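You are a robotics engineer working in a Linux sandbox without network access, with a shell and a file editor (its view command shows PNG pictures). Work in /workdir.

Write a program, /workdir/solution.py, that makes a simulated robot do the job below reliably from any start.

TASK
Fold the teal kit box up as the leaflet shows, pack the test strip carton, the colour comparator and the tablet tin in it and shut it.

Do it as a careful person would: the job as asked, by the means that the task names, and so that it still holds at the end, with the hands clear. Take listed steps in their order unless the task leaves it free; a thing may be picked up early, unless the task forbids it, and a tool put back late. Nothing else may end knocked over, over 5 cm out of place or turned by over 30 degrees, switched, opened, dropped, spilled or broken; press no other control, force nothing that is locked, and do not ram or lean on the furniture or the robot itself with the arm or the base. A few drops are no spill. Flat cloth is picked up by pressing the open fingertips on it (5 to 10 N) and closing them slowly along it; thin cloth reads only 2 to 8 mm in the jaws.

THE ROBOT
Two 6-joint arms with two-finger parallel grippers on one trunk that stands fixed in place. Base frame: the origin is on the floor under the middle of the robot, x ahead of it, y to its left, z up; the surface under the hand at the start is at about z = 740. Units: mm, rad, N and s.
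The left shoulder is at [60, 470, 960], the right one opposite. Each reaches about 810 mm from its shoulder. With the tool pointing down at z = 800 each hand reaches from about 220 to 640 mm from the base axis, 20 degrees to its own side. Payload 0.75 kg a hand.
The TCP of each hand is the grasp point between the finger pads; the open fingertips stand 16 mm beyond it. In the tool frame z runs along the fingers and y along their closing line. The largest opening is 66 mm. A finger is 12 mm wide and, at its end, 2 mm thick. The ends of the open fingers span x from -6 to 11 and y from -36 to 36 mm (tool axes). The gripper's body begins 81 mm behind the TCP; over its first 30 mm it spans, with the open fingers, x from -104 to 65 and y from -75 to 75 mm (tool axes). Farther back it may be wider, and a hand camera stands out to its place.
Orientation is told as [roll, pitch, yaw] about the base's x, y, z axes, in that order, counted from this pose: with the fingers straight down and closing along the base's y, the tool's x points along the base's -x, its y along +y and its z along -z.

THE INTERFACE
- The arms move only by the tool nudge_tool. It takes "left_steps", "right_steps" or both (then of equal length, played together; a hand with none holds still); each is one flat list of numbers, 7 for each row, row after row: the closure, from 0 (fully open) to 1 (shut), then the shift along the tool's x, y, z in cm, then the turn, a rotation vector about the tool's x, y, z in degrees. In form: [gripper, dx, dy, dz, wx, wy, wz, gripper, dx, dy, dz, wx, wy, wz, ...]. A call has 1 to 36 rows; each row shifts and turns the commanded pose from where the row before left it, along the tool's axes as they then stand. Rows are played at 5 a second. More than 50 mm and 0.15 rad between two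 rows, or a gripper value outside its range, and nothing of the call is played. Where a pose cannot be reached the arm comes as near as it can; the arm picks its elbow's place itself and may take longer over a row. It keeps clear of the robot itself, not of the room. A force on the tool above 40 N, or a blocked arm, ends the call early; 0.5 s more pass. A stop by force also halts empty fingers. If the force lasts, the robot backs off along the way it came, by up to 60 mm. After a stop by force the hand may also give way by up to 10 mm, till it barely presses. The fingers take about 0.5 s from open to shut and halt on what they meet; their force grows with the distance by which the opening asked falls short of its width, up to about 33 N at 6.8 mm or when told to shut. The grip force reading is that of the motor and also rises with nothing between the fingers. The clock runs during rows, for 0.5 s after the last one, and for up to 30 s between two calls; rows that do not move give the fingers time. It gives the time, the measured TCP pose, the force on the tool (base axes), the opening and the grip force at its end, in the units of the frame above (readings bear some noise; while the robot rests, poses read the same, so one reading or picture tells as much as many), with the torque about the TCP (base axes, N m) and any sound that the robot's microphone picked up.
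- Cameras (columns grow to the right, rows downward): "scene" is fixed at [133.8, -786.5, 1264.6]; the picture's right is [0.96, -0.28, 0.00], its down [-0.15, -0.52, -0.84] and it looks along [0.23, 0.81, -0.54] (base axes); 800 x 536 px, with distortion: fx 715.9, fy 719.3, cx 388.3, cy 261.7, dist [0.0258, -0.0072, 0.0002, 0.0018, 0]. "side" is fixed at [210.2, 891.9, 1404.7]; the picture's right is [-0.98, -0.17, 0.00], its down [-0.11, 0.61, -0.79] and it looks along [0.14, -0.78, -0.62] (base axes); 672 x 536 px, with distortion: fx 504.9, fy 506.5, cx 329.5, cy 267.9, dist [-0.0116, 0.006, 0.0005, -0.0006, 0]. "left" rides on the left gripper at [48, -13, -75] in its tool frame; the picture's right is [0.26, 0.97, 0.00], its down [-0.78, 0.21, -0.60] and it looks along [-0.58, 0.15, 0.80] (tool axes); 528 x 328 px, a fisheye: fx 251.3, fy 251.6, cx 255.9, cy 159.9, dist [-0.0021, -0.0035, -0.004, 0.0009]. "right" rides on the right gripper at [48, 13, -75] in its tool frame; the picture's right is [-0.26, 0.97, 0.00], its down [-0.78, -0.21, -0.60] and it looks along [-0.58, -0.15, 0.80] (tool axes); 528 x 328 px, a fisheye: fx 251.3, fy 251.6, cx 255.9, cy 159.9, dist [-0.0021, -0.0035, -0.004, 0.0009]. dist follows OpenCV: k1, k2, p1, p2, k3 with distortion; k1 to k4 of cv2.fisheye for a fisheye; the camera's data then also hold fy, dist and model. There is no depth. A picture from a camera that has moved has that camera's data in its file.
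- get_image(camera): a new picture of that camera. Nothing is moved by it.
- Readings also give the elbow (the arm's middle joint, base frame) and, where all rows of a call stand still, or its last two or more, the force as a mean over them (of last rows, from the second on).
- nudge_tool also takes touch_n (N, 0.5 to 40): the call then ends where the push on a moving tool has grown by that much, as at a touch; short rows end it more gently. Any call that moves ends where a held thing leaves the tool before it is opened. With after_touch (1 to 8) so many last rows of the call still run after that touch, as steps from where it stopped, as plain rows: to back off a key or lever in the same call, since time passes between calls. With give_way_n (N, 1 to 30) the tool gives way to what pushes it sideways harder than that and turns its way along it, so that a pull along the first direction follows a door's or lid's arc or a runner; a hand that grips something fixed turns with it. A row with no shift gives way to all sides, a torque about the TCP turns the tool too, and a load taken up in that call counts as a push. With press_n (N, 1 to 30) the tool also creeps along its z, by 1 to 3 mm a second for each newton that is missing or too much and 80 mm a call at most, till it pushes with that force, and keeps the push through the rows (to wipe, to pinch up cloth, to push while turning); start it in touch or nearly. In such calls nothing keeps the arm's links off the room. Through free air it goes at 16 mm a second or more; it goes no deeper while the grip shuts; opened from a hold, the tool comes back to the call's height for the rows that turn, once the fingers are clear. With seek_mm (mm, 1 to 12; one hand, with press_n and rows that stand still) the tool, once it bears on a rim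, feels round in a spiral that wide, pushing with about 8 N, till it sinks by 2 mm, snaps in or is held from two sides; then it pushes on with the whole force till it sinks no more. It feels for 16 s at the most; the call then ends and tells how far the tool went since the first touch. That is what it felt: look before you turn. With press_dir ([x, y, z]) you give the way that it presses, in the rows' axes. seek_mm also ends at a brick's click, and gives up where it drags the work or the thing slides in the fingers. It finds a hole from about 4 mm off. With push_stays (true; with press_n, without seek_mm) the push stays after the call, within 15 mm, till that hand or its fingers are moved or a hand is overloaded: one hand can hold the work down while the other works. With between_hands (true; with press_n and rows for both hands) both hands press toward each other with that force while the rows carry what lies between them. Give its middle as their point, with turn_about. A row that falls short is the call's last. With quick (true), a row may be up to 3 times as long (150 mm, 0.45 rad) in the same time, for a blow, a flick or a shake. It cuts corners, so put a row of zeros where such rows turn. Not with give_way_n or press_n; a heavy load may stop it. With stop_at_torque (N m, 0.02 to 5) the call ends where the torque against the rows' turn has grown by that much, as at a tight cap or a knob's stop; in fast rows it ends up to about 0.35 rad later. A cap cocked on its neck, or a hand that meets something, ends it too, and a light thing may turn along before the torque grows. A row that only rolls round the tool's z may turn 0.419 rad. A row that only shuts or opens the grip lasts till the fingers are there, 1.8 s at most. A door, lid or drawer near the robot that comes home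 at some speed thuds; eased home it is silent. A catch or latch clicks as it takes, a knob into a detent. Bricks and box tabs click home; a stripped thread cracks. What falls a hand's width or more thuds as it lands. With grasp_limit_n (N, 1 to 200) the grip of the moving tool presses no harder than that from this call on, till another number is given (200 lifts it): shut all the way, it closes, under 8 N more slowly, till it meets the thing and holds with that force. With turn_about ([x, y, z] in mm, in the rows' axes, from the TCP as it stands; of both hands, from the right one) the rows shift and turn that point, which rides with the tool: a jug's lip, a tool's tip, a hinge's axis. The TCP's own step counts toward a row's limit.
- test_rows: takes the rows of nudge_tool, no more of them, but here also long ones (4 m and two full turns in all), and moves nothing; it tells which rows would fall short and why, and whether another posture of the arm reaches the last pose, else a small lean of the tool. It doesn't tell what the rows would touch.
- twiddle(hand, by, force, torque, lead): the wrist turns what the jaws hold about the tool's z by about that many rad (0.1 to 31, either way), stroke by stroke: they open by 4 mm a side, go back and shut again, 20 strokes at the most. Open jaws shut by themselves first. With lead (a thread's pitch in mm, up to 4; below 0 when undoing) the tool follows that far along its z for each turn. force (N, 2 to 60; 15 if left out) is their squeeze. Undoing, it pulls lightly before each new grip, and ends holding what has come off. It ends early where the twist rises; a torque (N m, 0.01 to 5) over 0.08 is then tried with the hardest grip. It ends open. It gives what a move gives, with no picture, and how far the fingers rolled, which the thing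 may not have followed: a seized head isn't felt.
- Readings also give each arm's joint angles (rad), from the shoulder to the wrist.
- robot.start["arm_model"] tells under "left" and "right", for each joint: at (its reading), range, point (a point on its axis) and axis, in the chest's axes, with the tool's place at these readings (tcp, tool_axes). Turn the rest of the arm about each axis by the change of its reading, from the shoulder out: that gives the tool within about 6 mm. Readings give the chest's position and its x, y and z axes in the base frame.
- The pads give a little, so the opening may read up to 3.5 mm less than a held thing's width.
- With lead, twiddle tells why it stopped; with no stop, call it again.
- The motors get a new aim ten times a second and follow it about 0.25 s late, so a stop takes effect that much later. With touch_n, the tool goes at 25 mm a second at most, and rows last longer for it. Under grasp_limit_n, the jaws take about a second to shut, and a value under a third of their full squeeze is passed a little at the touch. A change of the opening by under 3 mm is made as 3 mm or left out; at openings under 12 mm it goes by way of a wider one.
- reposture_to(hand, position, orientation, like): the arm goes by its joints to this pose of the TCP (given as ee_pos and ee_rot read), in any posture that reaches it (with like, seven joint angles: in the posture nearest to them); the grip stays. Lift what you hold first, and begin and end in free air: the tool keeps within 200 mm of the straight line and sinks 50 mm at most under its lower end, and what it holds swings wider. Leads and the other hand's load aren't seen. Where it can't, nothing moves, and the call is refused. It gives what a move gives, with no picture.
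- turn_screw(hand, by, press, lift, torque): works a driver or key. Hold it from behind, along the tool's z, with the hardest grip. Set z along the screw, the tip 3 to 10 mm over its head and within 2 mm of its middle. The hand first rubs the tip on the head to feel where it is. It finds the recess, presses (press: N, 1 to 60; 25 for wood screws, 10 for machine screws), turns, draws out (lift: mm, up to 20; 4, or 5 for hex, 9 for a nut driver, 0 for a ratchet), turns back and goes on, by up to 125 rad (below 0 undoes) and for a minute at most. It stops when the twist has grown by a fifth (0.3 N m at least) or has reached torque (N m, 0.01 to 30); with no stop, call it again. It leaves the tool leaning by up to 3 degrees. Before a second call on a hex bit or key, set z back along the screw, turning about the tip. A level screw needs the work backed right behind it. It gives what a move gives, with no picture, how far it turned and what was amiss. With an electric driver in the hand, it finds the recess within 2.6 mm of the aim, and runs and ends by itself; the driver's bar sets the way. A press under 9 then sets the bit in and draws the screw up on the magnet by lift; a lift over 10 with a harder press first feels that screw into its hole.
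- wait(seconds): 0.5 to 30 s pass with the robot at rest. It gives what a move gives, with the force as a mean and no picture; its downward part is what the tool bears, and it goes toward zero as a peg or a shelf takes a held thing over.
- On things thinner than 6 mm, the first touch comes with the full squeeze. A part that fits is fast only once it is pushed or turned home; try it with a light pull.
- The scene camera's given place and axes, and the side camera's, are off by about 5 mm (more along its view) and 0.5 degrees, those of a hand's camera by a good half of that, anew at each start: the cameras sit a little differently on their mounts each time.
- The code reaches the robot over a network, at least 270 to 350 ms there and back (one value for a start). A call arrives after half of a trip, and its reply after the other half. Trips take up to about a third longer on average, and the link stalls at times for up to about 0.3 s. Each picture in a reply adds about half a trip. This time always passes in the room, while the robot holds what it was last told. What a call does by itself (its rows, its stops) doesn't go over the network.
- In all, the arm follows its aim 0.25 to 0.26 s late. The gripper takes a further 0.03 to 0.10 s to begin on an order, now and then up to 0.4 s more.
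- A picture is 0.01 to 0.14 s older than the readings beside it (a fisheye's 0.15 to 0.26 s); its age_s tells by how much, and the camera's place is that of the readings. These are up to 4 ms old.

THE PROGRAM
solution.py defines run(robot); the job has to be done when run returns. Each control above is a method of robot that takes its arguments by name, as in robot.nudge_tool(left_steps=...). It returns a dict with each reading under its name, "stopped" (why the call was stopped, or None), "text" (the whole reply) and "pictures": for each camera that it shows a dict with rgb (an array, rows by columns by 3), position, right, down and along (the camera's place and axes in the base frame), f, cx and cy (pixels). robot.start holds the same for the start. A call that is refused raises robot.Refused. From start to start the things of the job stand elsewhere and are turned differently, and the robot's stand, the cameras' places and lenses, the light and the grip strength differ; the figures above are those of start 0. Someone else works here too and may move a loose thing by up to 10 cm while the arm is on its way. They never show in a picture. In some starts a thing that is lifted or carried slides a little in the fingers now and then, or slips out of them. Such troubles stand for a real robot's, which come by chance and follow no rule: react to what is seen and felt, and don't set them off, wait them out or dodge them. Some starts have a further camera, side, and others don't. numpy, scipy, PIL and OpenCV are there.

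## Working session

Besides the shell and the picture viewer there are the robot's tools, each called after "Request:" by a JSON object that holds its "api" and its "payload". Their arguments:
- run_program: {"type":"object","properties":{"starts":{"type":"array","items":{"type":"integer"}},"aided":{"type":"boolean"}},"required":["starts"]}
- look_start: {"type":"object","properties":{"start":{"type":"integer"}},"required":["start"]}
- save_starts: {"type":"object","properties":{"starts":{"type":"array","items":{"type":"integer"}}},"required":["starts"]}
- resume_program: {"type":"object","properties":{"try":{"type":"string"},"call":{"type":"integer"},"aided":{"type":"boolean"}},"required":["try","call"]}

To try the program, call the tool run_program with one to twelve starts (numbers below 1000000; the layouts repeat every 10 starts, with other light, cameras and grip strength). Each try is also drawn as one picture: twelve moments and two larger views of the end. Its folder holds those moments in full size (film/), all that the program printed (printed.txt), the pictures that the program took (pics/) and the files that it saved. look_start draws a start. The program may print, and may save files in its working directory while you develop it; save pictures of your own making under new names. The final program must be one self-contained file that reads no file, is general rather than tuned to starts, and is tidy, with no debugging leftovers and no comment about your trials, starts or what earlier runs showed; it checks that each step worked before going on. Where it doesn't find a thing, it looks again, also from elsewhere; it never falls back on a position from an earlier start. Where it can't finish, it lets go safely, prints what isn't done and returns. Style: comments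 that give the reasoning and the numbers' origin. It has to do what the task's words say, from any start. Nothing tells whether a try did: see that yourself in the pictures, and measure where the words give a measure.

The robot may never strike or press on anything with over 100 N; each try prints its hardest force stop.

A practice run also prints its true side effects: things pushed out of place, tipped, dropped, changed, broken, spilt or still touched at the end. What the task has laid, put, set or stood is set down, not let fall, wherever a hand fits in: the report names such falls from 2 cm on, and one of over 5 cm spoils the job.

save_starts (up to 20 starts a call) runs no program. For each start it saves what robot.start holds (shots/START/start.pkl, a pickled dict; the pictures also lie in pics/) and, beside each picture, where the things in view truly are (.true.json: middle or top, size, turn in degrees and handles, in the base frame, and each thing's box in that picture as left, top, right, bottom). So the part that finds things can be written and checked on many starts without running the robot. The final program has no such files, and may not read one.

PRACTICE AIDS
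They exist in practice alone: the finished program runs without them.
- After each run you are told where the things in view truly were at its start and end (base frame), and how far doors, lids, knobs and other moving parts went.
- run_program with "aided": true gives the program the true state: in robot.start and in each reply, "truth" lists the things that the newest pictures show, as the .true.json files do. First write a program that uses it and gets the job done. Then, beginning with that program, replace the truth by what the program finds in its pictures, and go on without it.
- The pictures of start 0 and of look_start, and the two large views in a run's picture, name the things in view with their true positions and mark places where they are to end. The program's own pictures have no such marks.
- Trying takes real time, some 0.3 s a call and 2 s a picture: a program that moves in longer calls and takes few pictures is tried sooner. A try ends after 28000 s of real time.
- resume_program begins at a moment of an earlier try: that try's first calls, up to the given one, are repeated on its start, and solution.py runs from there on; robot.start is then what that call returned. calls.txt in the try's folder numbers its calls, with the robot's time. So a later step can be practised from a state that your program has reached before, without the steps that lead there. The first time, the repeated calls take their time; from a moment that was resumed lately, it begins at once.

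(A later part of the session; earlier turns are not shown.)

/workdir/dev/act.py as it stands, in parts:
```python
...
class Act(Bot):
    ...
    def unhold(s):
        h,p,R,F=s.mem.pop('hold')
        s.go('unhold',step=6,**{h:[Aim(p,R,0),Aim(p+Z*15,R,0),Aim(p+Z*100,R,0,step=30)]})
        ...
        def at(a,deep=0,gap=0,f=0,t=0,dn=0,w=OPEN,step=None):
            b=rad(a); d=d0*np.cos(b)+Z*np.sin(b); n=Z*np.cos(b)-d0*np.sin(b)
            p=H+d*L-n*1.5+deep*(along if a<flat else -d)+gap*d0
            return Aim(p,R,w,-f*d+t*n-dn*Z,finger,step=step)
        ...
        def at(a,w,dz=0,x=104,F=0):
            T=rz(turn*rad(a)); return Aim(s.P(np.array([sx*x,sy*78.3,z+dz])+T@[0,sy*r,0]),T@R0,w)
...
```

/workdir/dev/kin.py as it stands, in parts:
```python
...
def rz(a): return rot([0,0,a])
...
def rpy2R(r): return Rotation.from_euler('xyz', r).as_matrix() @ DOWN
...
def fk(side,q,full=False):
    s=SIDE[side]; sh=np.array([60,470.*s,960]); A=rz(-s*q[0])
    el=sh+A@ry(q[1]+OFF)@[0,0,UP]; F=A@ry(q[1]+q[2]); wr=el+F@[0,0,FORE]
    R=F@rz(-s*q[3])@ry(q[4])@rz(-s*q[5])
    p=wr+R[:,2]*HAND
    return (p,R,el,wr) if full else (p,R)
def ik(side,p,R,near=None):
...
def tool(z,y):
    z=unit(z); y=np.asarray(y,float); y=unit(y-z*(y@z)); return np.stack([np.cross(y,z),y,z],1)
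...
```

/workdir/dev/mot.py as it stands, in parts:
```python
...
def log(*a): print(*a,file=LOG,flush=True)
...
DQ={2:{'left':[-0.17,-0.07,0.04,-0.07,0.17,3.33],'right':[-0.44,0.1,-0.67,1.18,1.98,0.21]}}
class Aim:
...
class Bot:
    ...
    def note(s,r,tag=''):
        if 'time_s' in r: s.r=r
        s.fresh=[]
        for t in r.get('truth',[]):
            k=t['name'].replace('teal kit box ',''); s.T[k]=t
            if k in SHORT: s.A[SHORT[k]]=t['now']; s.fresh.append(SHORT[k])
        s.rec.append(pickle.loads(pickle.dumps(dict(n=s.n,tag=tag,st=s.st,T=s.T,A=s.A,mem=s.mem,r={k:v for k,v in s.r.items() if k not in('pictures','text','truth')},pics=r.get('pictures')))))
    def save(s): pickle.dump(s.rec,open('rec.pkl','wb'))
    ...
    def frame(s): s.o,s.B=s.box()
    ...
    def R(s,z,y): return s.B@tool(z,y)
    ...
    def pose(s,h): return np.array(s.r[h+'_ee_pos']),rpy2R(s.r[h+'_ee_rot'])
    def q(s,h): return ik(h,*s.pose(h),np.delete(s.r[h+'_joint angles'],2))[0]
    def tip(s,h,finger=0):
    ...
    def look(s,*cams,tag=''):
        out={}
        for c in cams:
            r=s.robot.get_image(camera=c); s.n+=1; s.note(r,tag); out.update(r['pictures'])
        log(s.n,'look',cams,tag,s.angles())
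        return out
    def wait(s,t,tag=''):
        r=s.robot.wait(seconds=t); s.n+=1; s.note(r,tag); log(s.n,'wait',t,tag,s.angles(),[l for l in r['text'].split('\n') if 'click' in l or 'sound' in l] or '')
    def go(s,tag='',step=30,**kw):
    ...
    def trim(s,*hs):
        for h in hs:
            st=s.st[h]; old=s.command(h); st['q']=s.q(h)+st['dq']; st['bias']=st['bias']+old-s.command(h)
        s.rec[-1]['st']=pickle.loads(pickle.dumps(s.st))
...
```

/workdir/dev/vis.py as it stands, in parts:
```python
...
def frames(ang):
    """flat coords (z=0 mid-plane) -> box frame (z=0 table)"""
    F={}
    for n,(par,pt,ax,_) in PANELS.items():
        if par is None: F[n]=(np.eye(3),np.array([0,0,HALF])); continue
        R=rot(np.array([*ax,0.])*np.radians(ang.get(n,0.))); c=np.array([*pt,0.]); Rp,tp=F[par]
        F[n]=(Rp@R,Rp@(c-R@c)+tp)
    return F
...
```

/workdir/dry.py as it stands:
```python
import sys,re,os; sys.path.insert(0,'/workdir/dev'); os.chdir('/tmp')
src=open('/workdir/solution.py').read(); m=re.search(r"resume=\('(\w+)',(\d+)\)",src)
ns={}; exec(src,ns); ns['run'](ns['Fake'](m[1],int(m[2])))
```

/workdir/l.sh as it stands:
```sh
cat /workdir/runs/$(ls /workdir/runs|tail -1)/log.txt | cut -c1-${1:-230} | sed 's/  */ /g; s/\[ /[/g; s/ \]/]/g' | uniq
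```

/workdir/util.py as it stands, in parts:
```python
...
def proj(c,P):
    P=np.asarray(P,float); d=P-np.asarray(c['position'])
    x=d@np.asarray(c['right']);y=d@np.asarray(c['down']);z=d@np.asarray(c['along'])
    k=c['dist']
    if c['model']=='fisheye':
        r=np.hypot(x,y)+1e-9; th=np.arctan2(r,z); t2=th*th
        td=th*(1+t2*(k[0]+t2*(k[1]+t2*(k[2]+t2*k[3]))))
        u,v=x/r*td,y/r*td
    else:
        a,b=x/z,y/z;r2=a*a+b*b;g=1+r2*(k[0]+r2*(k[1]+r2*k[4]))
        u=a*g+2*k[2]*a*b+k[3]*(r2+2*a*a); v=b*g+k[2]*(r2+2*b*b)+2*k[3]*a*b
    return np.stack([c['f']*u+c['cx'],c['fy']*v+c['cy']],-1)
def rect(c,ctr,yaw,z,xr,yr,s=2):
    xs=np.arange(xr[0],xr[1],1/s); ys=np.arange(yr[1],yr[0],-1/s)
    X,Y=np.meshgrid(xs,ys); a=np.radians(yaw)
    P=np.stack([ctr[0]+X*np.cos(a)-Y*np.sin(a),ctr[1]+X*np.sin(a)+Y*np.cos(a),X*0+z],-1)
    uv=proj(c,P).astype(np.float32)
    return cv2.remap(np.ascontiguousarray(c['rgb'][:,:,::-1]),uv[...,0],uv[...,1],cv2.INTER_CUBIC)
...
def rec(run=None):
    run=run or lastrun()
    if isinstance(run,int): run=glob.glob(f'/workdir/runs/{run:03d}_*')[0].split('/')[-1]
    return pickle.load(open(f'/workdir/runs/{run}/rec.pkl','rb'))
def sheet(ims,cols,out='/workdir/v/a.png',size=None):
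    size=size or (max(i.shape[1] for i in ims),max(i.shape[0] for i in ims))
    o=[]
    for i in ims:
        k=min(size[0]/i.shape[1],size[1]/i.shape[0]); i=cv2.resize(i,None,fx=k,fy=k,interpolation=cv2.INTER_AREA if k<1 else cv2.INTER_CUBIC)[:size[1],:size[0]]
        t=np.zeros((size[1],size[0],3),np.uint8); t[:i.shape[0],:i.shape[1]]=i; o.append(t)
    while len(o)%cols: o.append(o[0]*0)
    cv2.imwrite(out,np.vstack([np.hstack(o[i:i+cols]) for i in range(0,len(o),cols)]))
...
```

View /workdir/v/a.png

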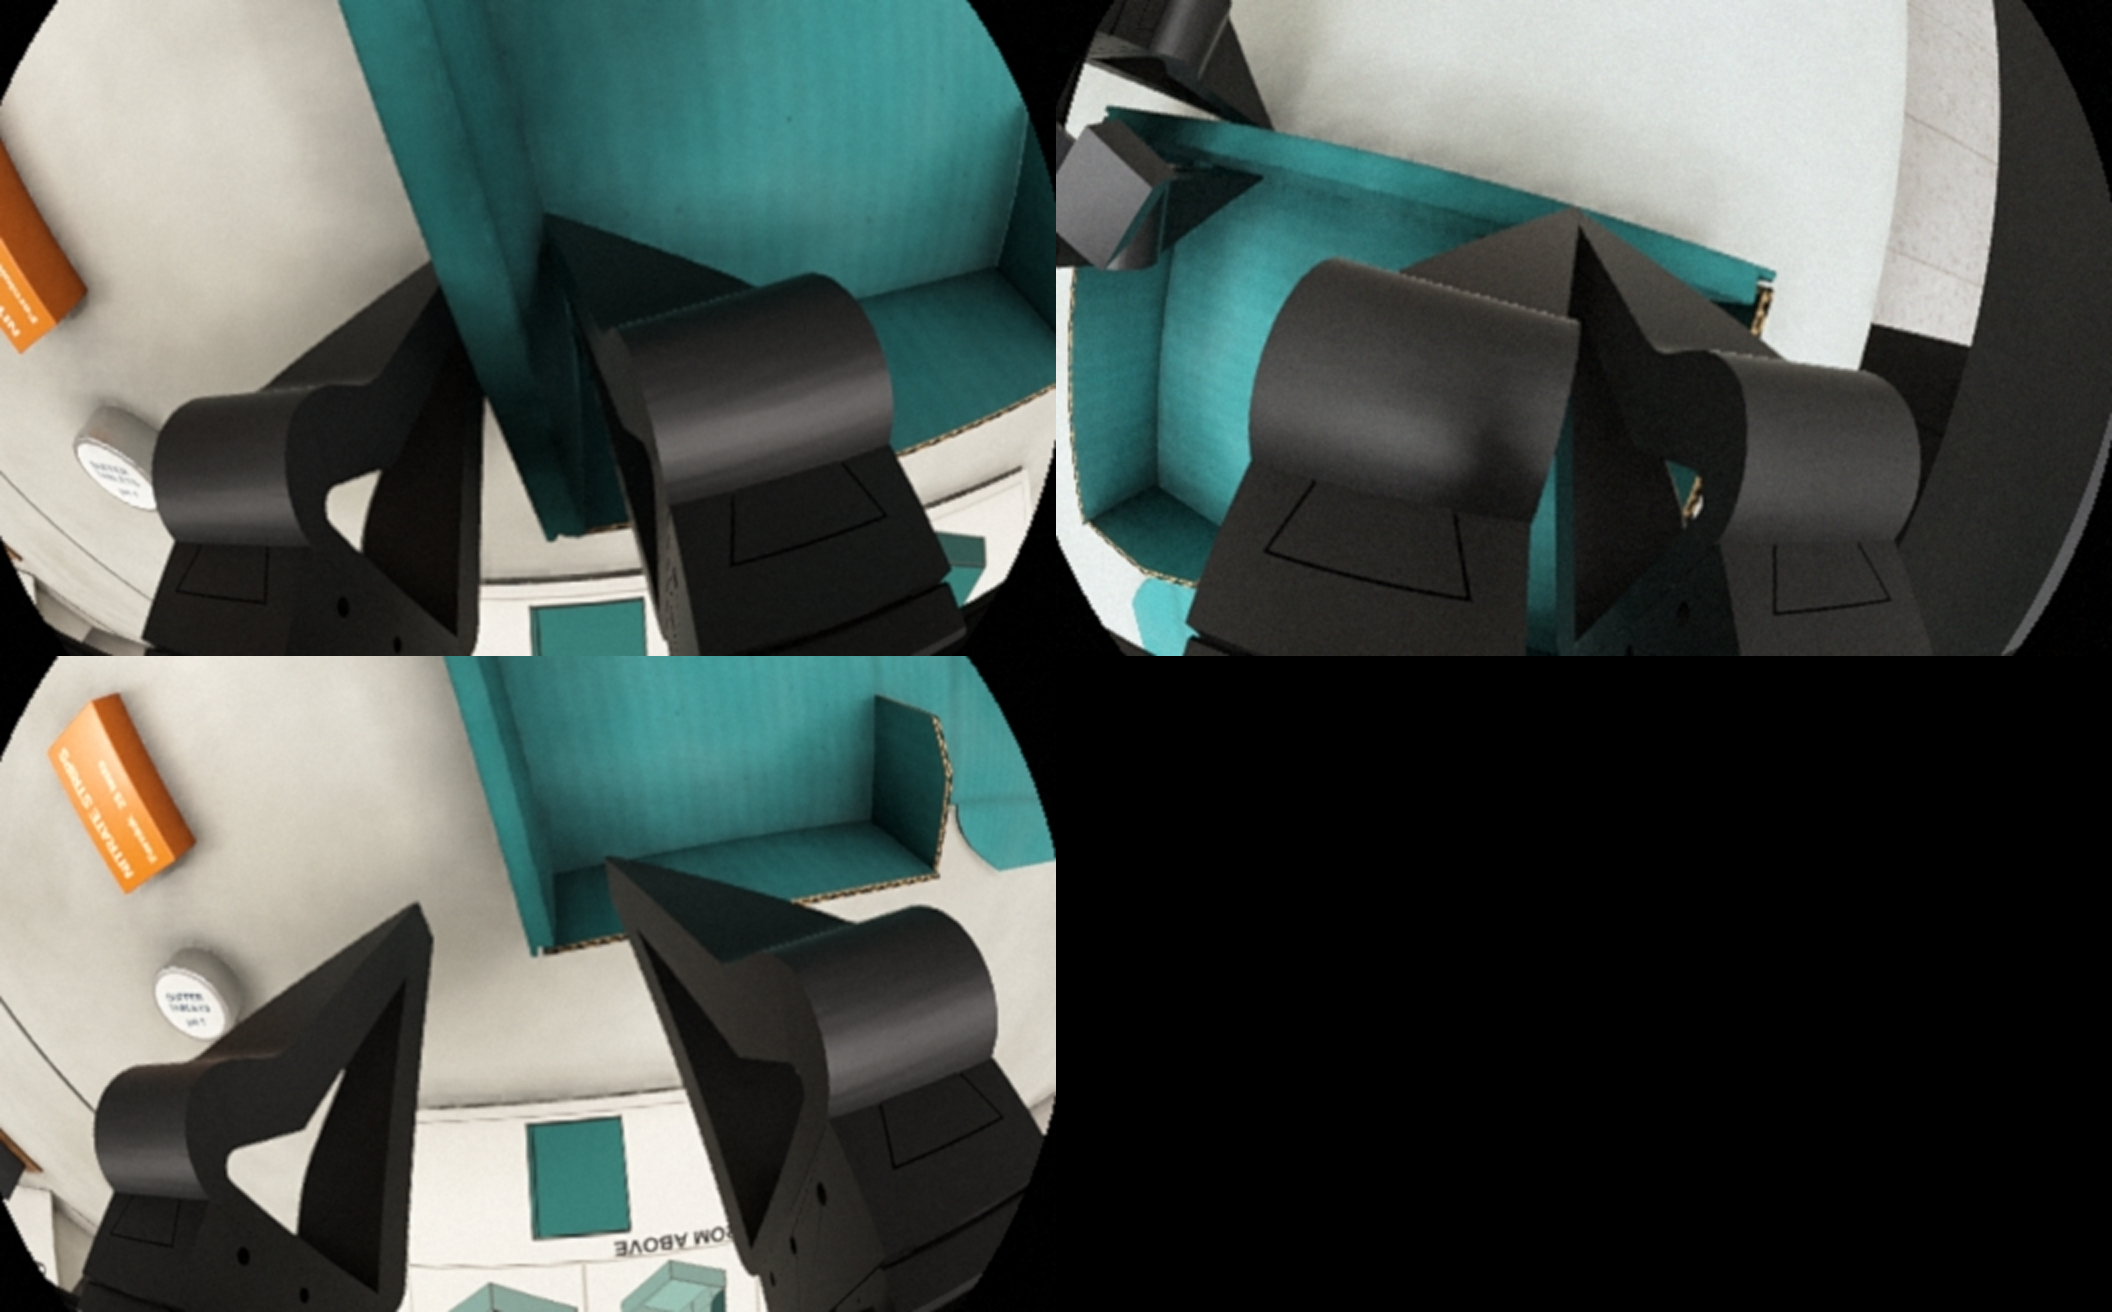

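```bash
cd /workdir; python - <<'E'
from util import *
from mot import *
import glob
# candidate pictures: hand cameras that see a slot from near above
def truecam(e,h):
    c=dict(e['pics'][h]); r=e['r']; p,R=np.array(r[h+'_ee_pos']),rpy2R(r[h+'_ee_rot'])
    q=ik(h,p,R,np.delete(r[h+'_joint angles'],2))[0]; p2,R2=fk(h,q+rad(DQ[2][h])); S=R2@R.T
    c['position']=p2+S@(np.array(c['position'])-p)
    for k in ('right','down','along'): c[k]=S@np.array(c[k])
    return c
out=[]
for run in range(8,34):
    try: R=rec(run)
    except Exception: continue
    for e in R:
        for h in ('left','right'):
            if h in (e['pics'] or {}) and 'T' in e and e.get('A',{}).get('FW',0)<60:
                c=truecam(e,h); t=e['T']['teal kit box']; o=np.array([*t['centre'][:2],740]); B=rz(rad(t['yaw']))
                for sx in (-1,1):
                    P=o+B@[55*sx,-74,3]; uv=proj(c,P); d=B.T@(c['position']-P)
                    if 60<uv[0]<470 and 10<uv[1]<300 and np.linalg.norm(d)<260:
                        im=rect(c,o,t['yaw'],743,(55*sx-30,55*sx+30),(-95,-60),6)
                        if im[100:150,150:210].mean()>50 and (im[...,2].max()>100):
                            for y in (-81.5,-74.6): cv2.line(im,(0,int((-60-y)*6)),(40,int((-60-y)*6)),(0,0,255),1)
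                            cv2.putText(im,f"{run}.{e['n']} {d.round()}",(2,200),0,.5,(0,0,255),1); out.append((np.linalg.norm(d),im))
out.sort(key=lambda a:a[0]); print(len(out)); sheet([o[1] for o in out[:12]],4)
E
```

```text
39
```

View /workdir/v/a.png

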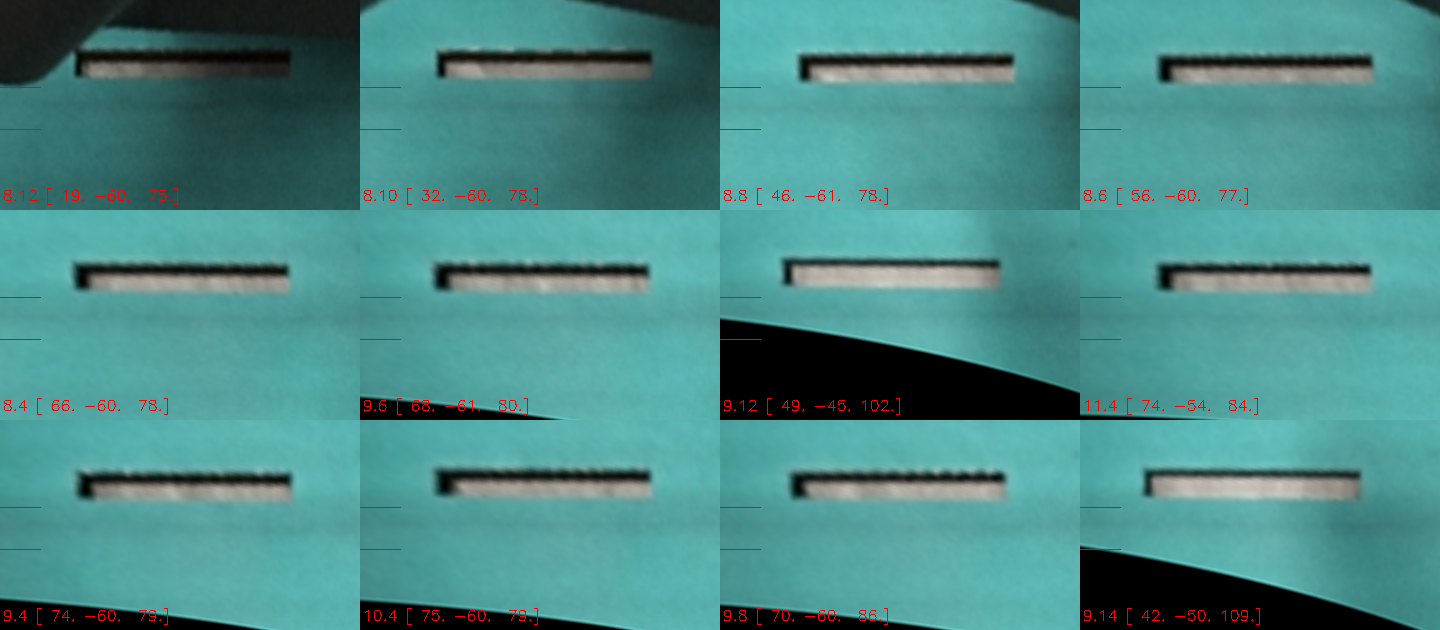

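```bash
cd /workdir; cat > solution.py <<'E'
import sys; sys.path.insert(0,'/workdir/dev')
from act import *
def run(robot):
    b=Act(robot,resume=('032_start2',163))
    def show(): log('   ',b.A['FW'],b.A['WT'],b.A['IW'],b.r['right_grip_width'],b.r['right_grasp_force'],[l for l in b.r['text'].split('\n') if 'click' in l])
    try:
        b.frame(); R=b.R([0,0,-1],[0,1,0]); at=lambda y,z,w,F=(0,0,0):Aim(b.P(0,y,z),R,w,b.B@F)
        for N,F in ((200,15),(20,15),(14,15),(10,15),(8,15),(6,15)):
            b.go('seat',step=4,right=[at(-77,16,0,(0,0,-F))]*4,grasp_limit_n=N); show()
        b.look('right')
        b.go('open',right=[at(-77,14,0),at(-77,14,40),at(-77,14,40)],grasp_limit_n=200); show(); b.go('out',right=at(-76,100,40)); b.look('right'); show()
    except RuntimeError: pass
    finally: b.save()
E
python dry.py
```

```text
(no output)
```

Request:
{"api": "resume_program", "payload": {"try": "032_start2", "call": 163, "aided": true}}

```text
start 2: the program ran to its end; ended at 508 s after 10 calls; force stops 0; side effects: kit box is still touched; picture: runs/034_start2/film.png
truly, at the start (base frame, mm): teal kit box middle [346.0, -6.0, 741.0], turned 5.0 degrees; test strip carton middle [358.0, -247.0, 750.0], turned -178.0 degrees; teal kit box inside top [346.0, -4.0, 743.0], turned 5.0 degrees; colour comparator middle [433.0, 404.0, 751.0], turned 116.0 degrees; tablet tin middle [469.0, -274.0, 750.0], turned 74.0 degrees; teal kit box inner wall middle [360.0, -173.0, 741.0], turned to -0.0 degrees (shut 90.0, open 0.0); teal kit box wall top middle [358.0, -144.0, 741.0], turned to -0.0 degrees (shut 90.0, open 0.0); teal kit box front wall middle [355.0, -114.0, 741.0], turned to -0.0 degrees (shut 90.0, open 0.0);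 teal kit box back wall middle [337.0, 102.0, 741.0], turned to -0.0 degrees (shut 90.0, open 0.0); teal kit box lid middle [328.0, 204.0, 741.0], turned to 0.0 degrees (shut 90.0, open 0.0); teal kit box left front ear middle [227.0, -124.0, 741.0], turned to -0.0 degrees (shut 90.0, open 0.0); teal kit box right front ear middle [483.0, -103.0, 741.0], turned to -0.0 degrees (shut 90.0, open 0.0); teal kit box left back ear middle [209.0, 90.0, 741.0], turned to 0.0 degrees (shut 90.0, open 0.0); teal kit box right back ear middle [465.0, 112.0, 741.0], turned to 0.0 degrees (shut 90.0, open 0.0); teal kit box left lid wing middle [211.0, 198.0, 741.0], turned to 0.0 degrees (shut 90.0, open 0.0); teal kit box right lid wing middle [445.0, 218.0, 741.0], turned to 0.0 degrees (shut 90.0, open 0.0)
truly, at the end (base frame, mm): teal kit box middle [374.0, 1.0, 741.0], turned -4.0 degrees; test strip carton middle [358.0, -247.0, 750.0], turned -178.0 degrees; teal kit box inside top [374.0, 3.0, 743.0], turned -4.0 degrees; colour comparator middle [433.0, 404.0, 751.0], turned 116.0 degrees; tablet tin middle [469.0, -274.0, 750.0], turned 74.0 degrees; teal kit box wall top middle [368.0, -77.0, 795.0], turned to 80.2 degrees (shut 90.0, open 0.0); teal kit box back wall middle [381.0, 109.0, 741.0], turned to 0.2 degrees (shut 90.0, open 0.0); teal kit box left back ear middle [307.0, 85.0, 769.0], turned to 88.9 degrees (shut 90.0, open 0.0); teal kit box right back ear middle [452.0, 75.0, 769.0], turned to 89.3 degrees (shut 90.0, open 0.0); teal kit box inner wall middle [369.0, -73.0, 770.0], turned to 98.9 degrees (shut 90.0, open 0.0); teal kit box front wall middle [368.0, -80.0, 768.0], turned to 89.5 degrees (shut 90.0, open 0.0); teal kit box right front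 ear middle [441.0, -82.0, 769.0], turned to 89.6 degrees (shut 90.0, open 0.0); teal kit box left front ear middle [296.0, -72.0, 769.0], turned to 89.6 degrees (shut 90.0, open 0.0); teal kit box left side middle [272.0, 8.0, 768.0], turned to 88.7 degrees (shut 90.0, open 0.0); teal kit box right side middle [476.0, -6.0, 768.0], turned to 88.7 degrees (shut 90.0, open 0.0); teal kit box lid middle [388.0, 212.0, 742.0], turned to -0.2 degrees (shut 90.0, open 0.0)
truly, parts that move: teal kit box inner wall turns from 90 (shut) to 0 (open) degrees: -0 at the start, -0 to 109.1 on the way, 98.9 at the end; teal kit box wall top turns from 90 (shut) to 0 (open) degrees: -0 at the start, -0 to 80.2 on the way, 80.2 at the end; teal kit box front wall turns from 90 (shut) to 0 (open) degrees: -0 at the start, -0 to 89.9 on the way, 89.5 at the end; teal kit box back wall turns from 90 (shut) to 0 (open) degrees: -0 at the start, -0 to 0.2 on the way, 0.2 at the end; teal kit box lid turns from 90 (shut) to 0 (open) degrees: 0 at the start, -0.2 to 0 on the way, -0.2 at the end; teal kit box left front ear turns from 90 (shut) to 0 (open) degrees: -0 at the start, -0 to 89.6 on the way, 89.6 at the end; teal kit box right front ear turns from 90 (shut) to 0 (open) degrees: -0 at the start, -0 to 89.6 on the way, 89.6 at the end; teal kit box left back ear turns from 90 (shut) to 0 (open) degrees: 0 at the start, 0 to 88.9 on the way, 88.9 at the end
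```

```bash
cd /workdir; ./l.sh
```

```text
164 seat r p=-2,-78,16 e=-2,-1,0 F=1,4,12 w=8 LS=88 RS=88 LFE=90 RFE=90 LBE=89 RBE=89 FW=90 WT=71 IW=109 box=[374 2 741 -4 0] 
 89.9 71.1 109.0 8.1 32.9 []
165 seat r p=-2,-78,16 e=-2,-1,0 F=1,4,11 w=8 
 89.9 71.8 108.4 8.4 21.0 []
166 seat r p=-2,-78,16 e=-2,-1,0 F=2,3,11 w=9 WT=73 IW=107 
 89.8 73.3 106.9 8.7 14.1 []
167 seat r p=-2,-78,15 e=-2,-1,-1 F=2,4,10 w=9 WT=77 IW=103 
 89.7 77.3 103.0 8.7 10.4 []
168 seat r p=-2,-77,15 e=-2,-1,-1 F=3,3,10 w=9 WT=79 IW=102 
 89.7 78.9 101.5 8.7 10.7 []
 NOTE heard click, click
169 seat r p=-2,-77,15 e=-2,-1,-1 F=3,4,10 w=9 
 89.6 80.2 100.2 9.0 7.2 ['heard: click, click']
170 look ('right',) 
171 open r p=-3,-80,9 e=-3,-4,-5 F=-3,-4,2 w=40 IW=99 
 89.5 80.2 98.9 40.3 0.2 []
173 look ('right',) 
 89.5 80.2 98.9 40.3 0.1 []
```

```bash
cd /workdir; cat >> dev/act.py <<'E'
    def wall(s,w,tilt=0,z=18,F=0):
        T=rx(rad(tilt)); c=np.array([0,-83,0]); return Aim(s.P(c+T@(np.array([0,-78,z])-c)),s.B@T@tool([0,0,-1],[0,1,0]),w,-F*Z)
    def gripwall(s):
        s.frame(); s.go('over',right=s.wall(36,z=75)); s.trim('right'); s.go('near',step=15,right=s.wall(36,z=22)); s.trim('right')
        s.go('grip',step=6,right=[s.wall(36),s.wall(0),s.wall(0),s.wall(0)])
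    def lidup(s):
        s.frame()
        def at(y,z,lean,w=66): return Aim(s.P(0,y,z),s.R([0,-np.sin(rad(lean)),-np.cos(rad(lean))],[0,1,0]),w,finger=1)
        def on(a,r,lean): return at(81.5+r*np.cos(rad(a))+1.5*np.sin(rad(a)),1.5+r*np.sin(rad(a))-1.5*np.cos(rad(a)),lean)
        s.go('over',left=Aim(at(355,90,45).p,at(355,90,45).R,66,joint=True))
        s.go('tilt',step=3,right=s.wall(0,7))
        s.go('near',step=15,left=at(355,22,45)); s.trim('left')
        s.go('under',step=10,left=[at(345,15,45),at(312,15,45),on(10,228,45)])
        s.go('level',step=6,left=on(18,228,45),right=s.wall(0,0,F=4))
        s.go('raise',step=15,left=[on(a,228,np.interp(a,[25,90],[45,10])) for a in np.linspace(18,97,9)[1:]]); s.wait(8)
        s.go('let',step=20,left=[on(a,228,np.interp(a,[25,90],[45,10])) for a in np.linspace(97,50,5)[1:]])
        a=on(50,228,32); s.go('out',left=Aim(a.p-a.R[:,2]*60,a.R,66))
    def wing(s,sx,bw,lid,top=145,time=8,lam=20,r=36,y=248,flip=1):
        s.frame(); n='RW' if sx>0 else 'LW'
        def at(a,w,back=0):
            R,t=frames({'BW':bw,'LID':lid,n:a})[n]; z=-R@[sx*np.sin(rad(lam)),np.cos(rad(lam)),0]
            return Aim(s.P(R@[sx*(96.7+r),y,0]+t-z*back),s.R(z,R[:,2]*flip),w)
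        a=at(0,60,70); s.go('over',left=Aim(a.p,a.R,60,joint=True))
        s.go('near',step=20,left=at(0,60,35)); s.trim('left')
        s.go('grip',step=10,left=[at(0,60),at(0,20),at(0,0),at(0,0)])
        for k in range(3): s.go('twist',step=15,left=[at(a,0) for a in np.linspace(top*k/3,top*(k+1)/3,6)[1:]])
        s.wait(time)
        s.go('let',step=15,left=[at(a,0) for a in np.linspace(top,88,6)[1:]]+[at(88,24),at(88,24)])
        s.go('out',left=at(88,24,90))
    def flap(s,bw,lid,most=125,low=8,time=8):
        s.frame()
        def at(b,l,f,w,back=0):
            R,t=frames(dict(BW=b,LID=l,FL=f))['FL']; z=-R[:,1]
            return Aim(s.P(R@[0,295,0]+t-z*back),s.R(z,-R[:,2]),w)
        a=at(bw,lid,0,60,80); s.go('over',left=Aim(a.p,a.R,60,joint=True))
        s.go('near',step=20,left=at(bw,lid,0,60,50)); s.trim('left')
        s.go('grip',step=10,left=[at(bw,lid,0,60),at(bw,lid,0,20),at(bw,lid,0,0),at(bw,lid,0,0)])
        s.go('twist',step=15,left=[at(bw+(low-bw)*u,lid*(1-u),(most-low)*u,0) for u in np.linspace(0,1,9)[1:]]); s.wait(time)
        s.go('carry',step=15,left=[at(b,0,most-b,0) for b in np.linspace(low,55,5)[1:]])
        s.go('let',step=15,left=[at(48,0,70,0),at(48,0,70,40),at(48,0,70,40)]); s.go('out',left=at(48,0,70,40,70))
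E
cat > solution.py <<'E'
import sys; sys.path.insert(0,'/workdir/dev')
from act import *
def run(robot):
    b=Act(robot,resume=('034_start2',173))
    try:
        b.gripwall(); b.unhold(); b.lidup(); b.look('left','side')
        bw,lid=(b.A['BW'],b.A['LID']) if not b.fake else (54,3)
        b.wing(-1,bw,lid,flip=-1); b.look('left')
        b.wing(1,bw,lid,flip=-1); b.look('left')
        b.flap(bw,lid); b.look('left','side')
    except RuntimeError: pass
    finally: b.save()
E
python dry.py
```

```text
191 grip ['left'] !j5=0.13
192 twist ['left'] !j5=0.16
199 over ['left'] !reach=605.94
200 near ['left'] !reach=599.37
```

```bash
cd /workdir; ls; ls runs | tail -5; cat solution.py; cat l.sh; cat dry.py
```

```text
cal.py
cal2.py
dev
dry.py
l.sh
log.txt
pics
runs
sh.py
shots
solution.py
start0
util.py
v
030_start2
031_start2
032_start2
033_start2
034_start2
import sys; sys.path.insert(0,'/workdir/dev')
from act import *
def run(robot):
    b=Act(robot,resume=('034_start2',173))
    try:
        b.gripwall(); b.unhold(); b.lidup(); b.look('left','side')
        bw,lid=(b.A['BW'],b.A['LID']) if not b.fake else (54,3)
        b.wing(-1,bw,lid,flip=-1); b.look('left')
        b.wing(1,bw,lid,flip=-1); b.look('left')
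        b.flap(bw,lid); b.look('left','side')
    except RuntimeError: pass
    finally: b.save()
cat /workdir/runs/$(ls /workdir/runs|tail -1)/log.txt | cut -c1-${1:-230} | sed 's/  */ /g; s/\[ /[/g; s/ \]/]/g' | uniq
import sys,re,os; sys.path.insert(0,'/workdir/dev'); os.chdir('/tmp')
src=open('/workdir/solution.py').read(); m=re.search(r"resume=\('(\w+)',(\d+)\)",src)
ns={}; exec(src,ns); ns['run'](ns['Fake'](m[1],int(m[2])))
```

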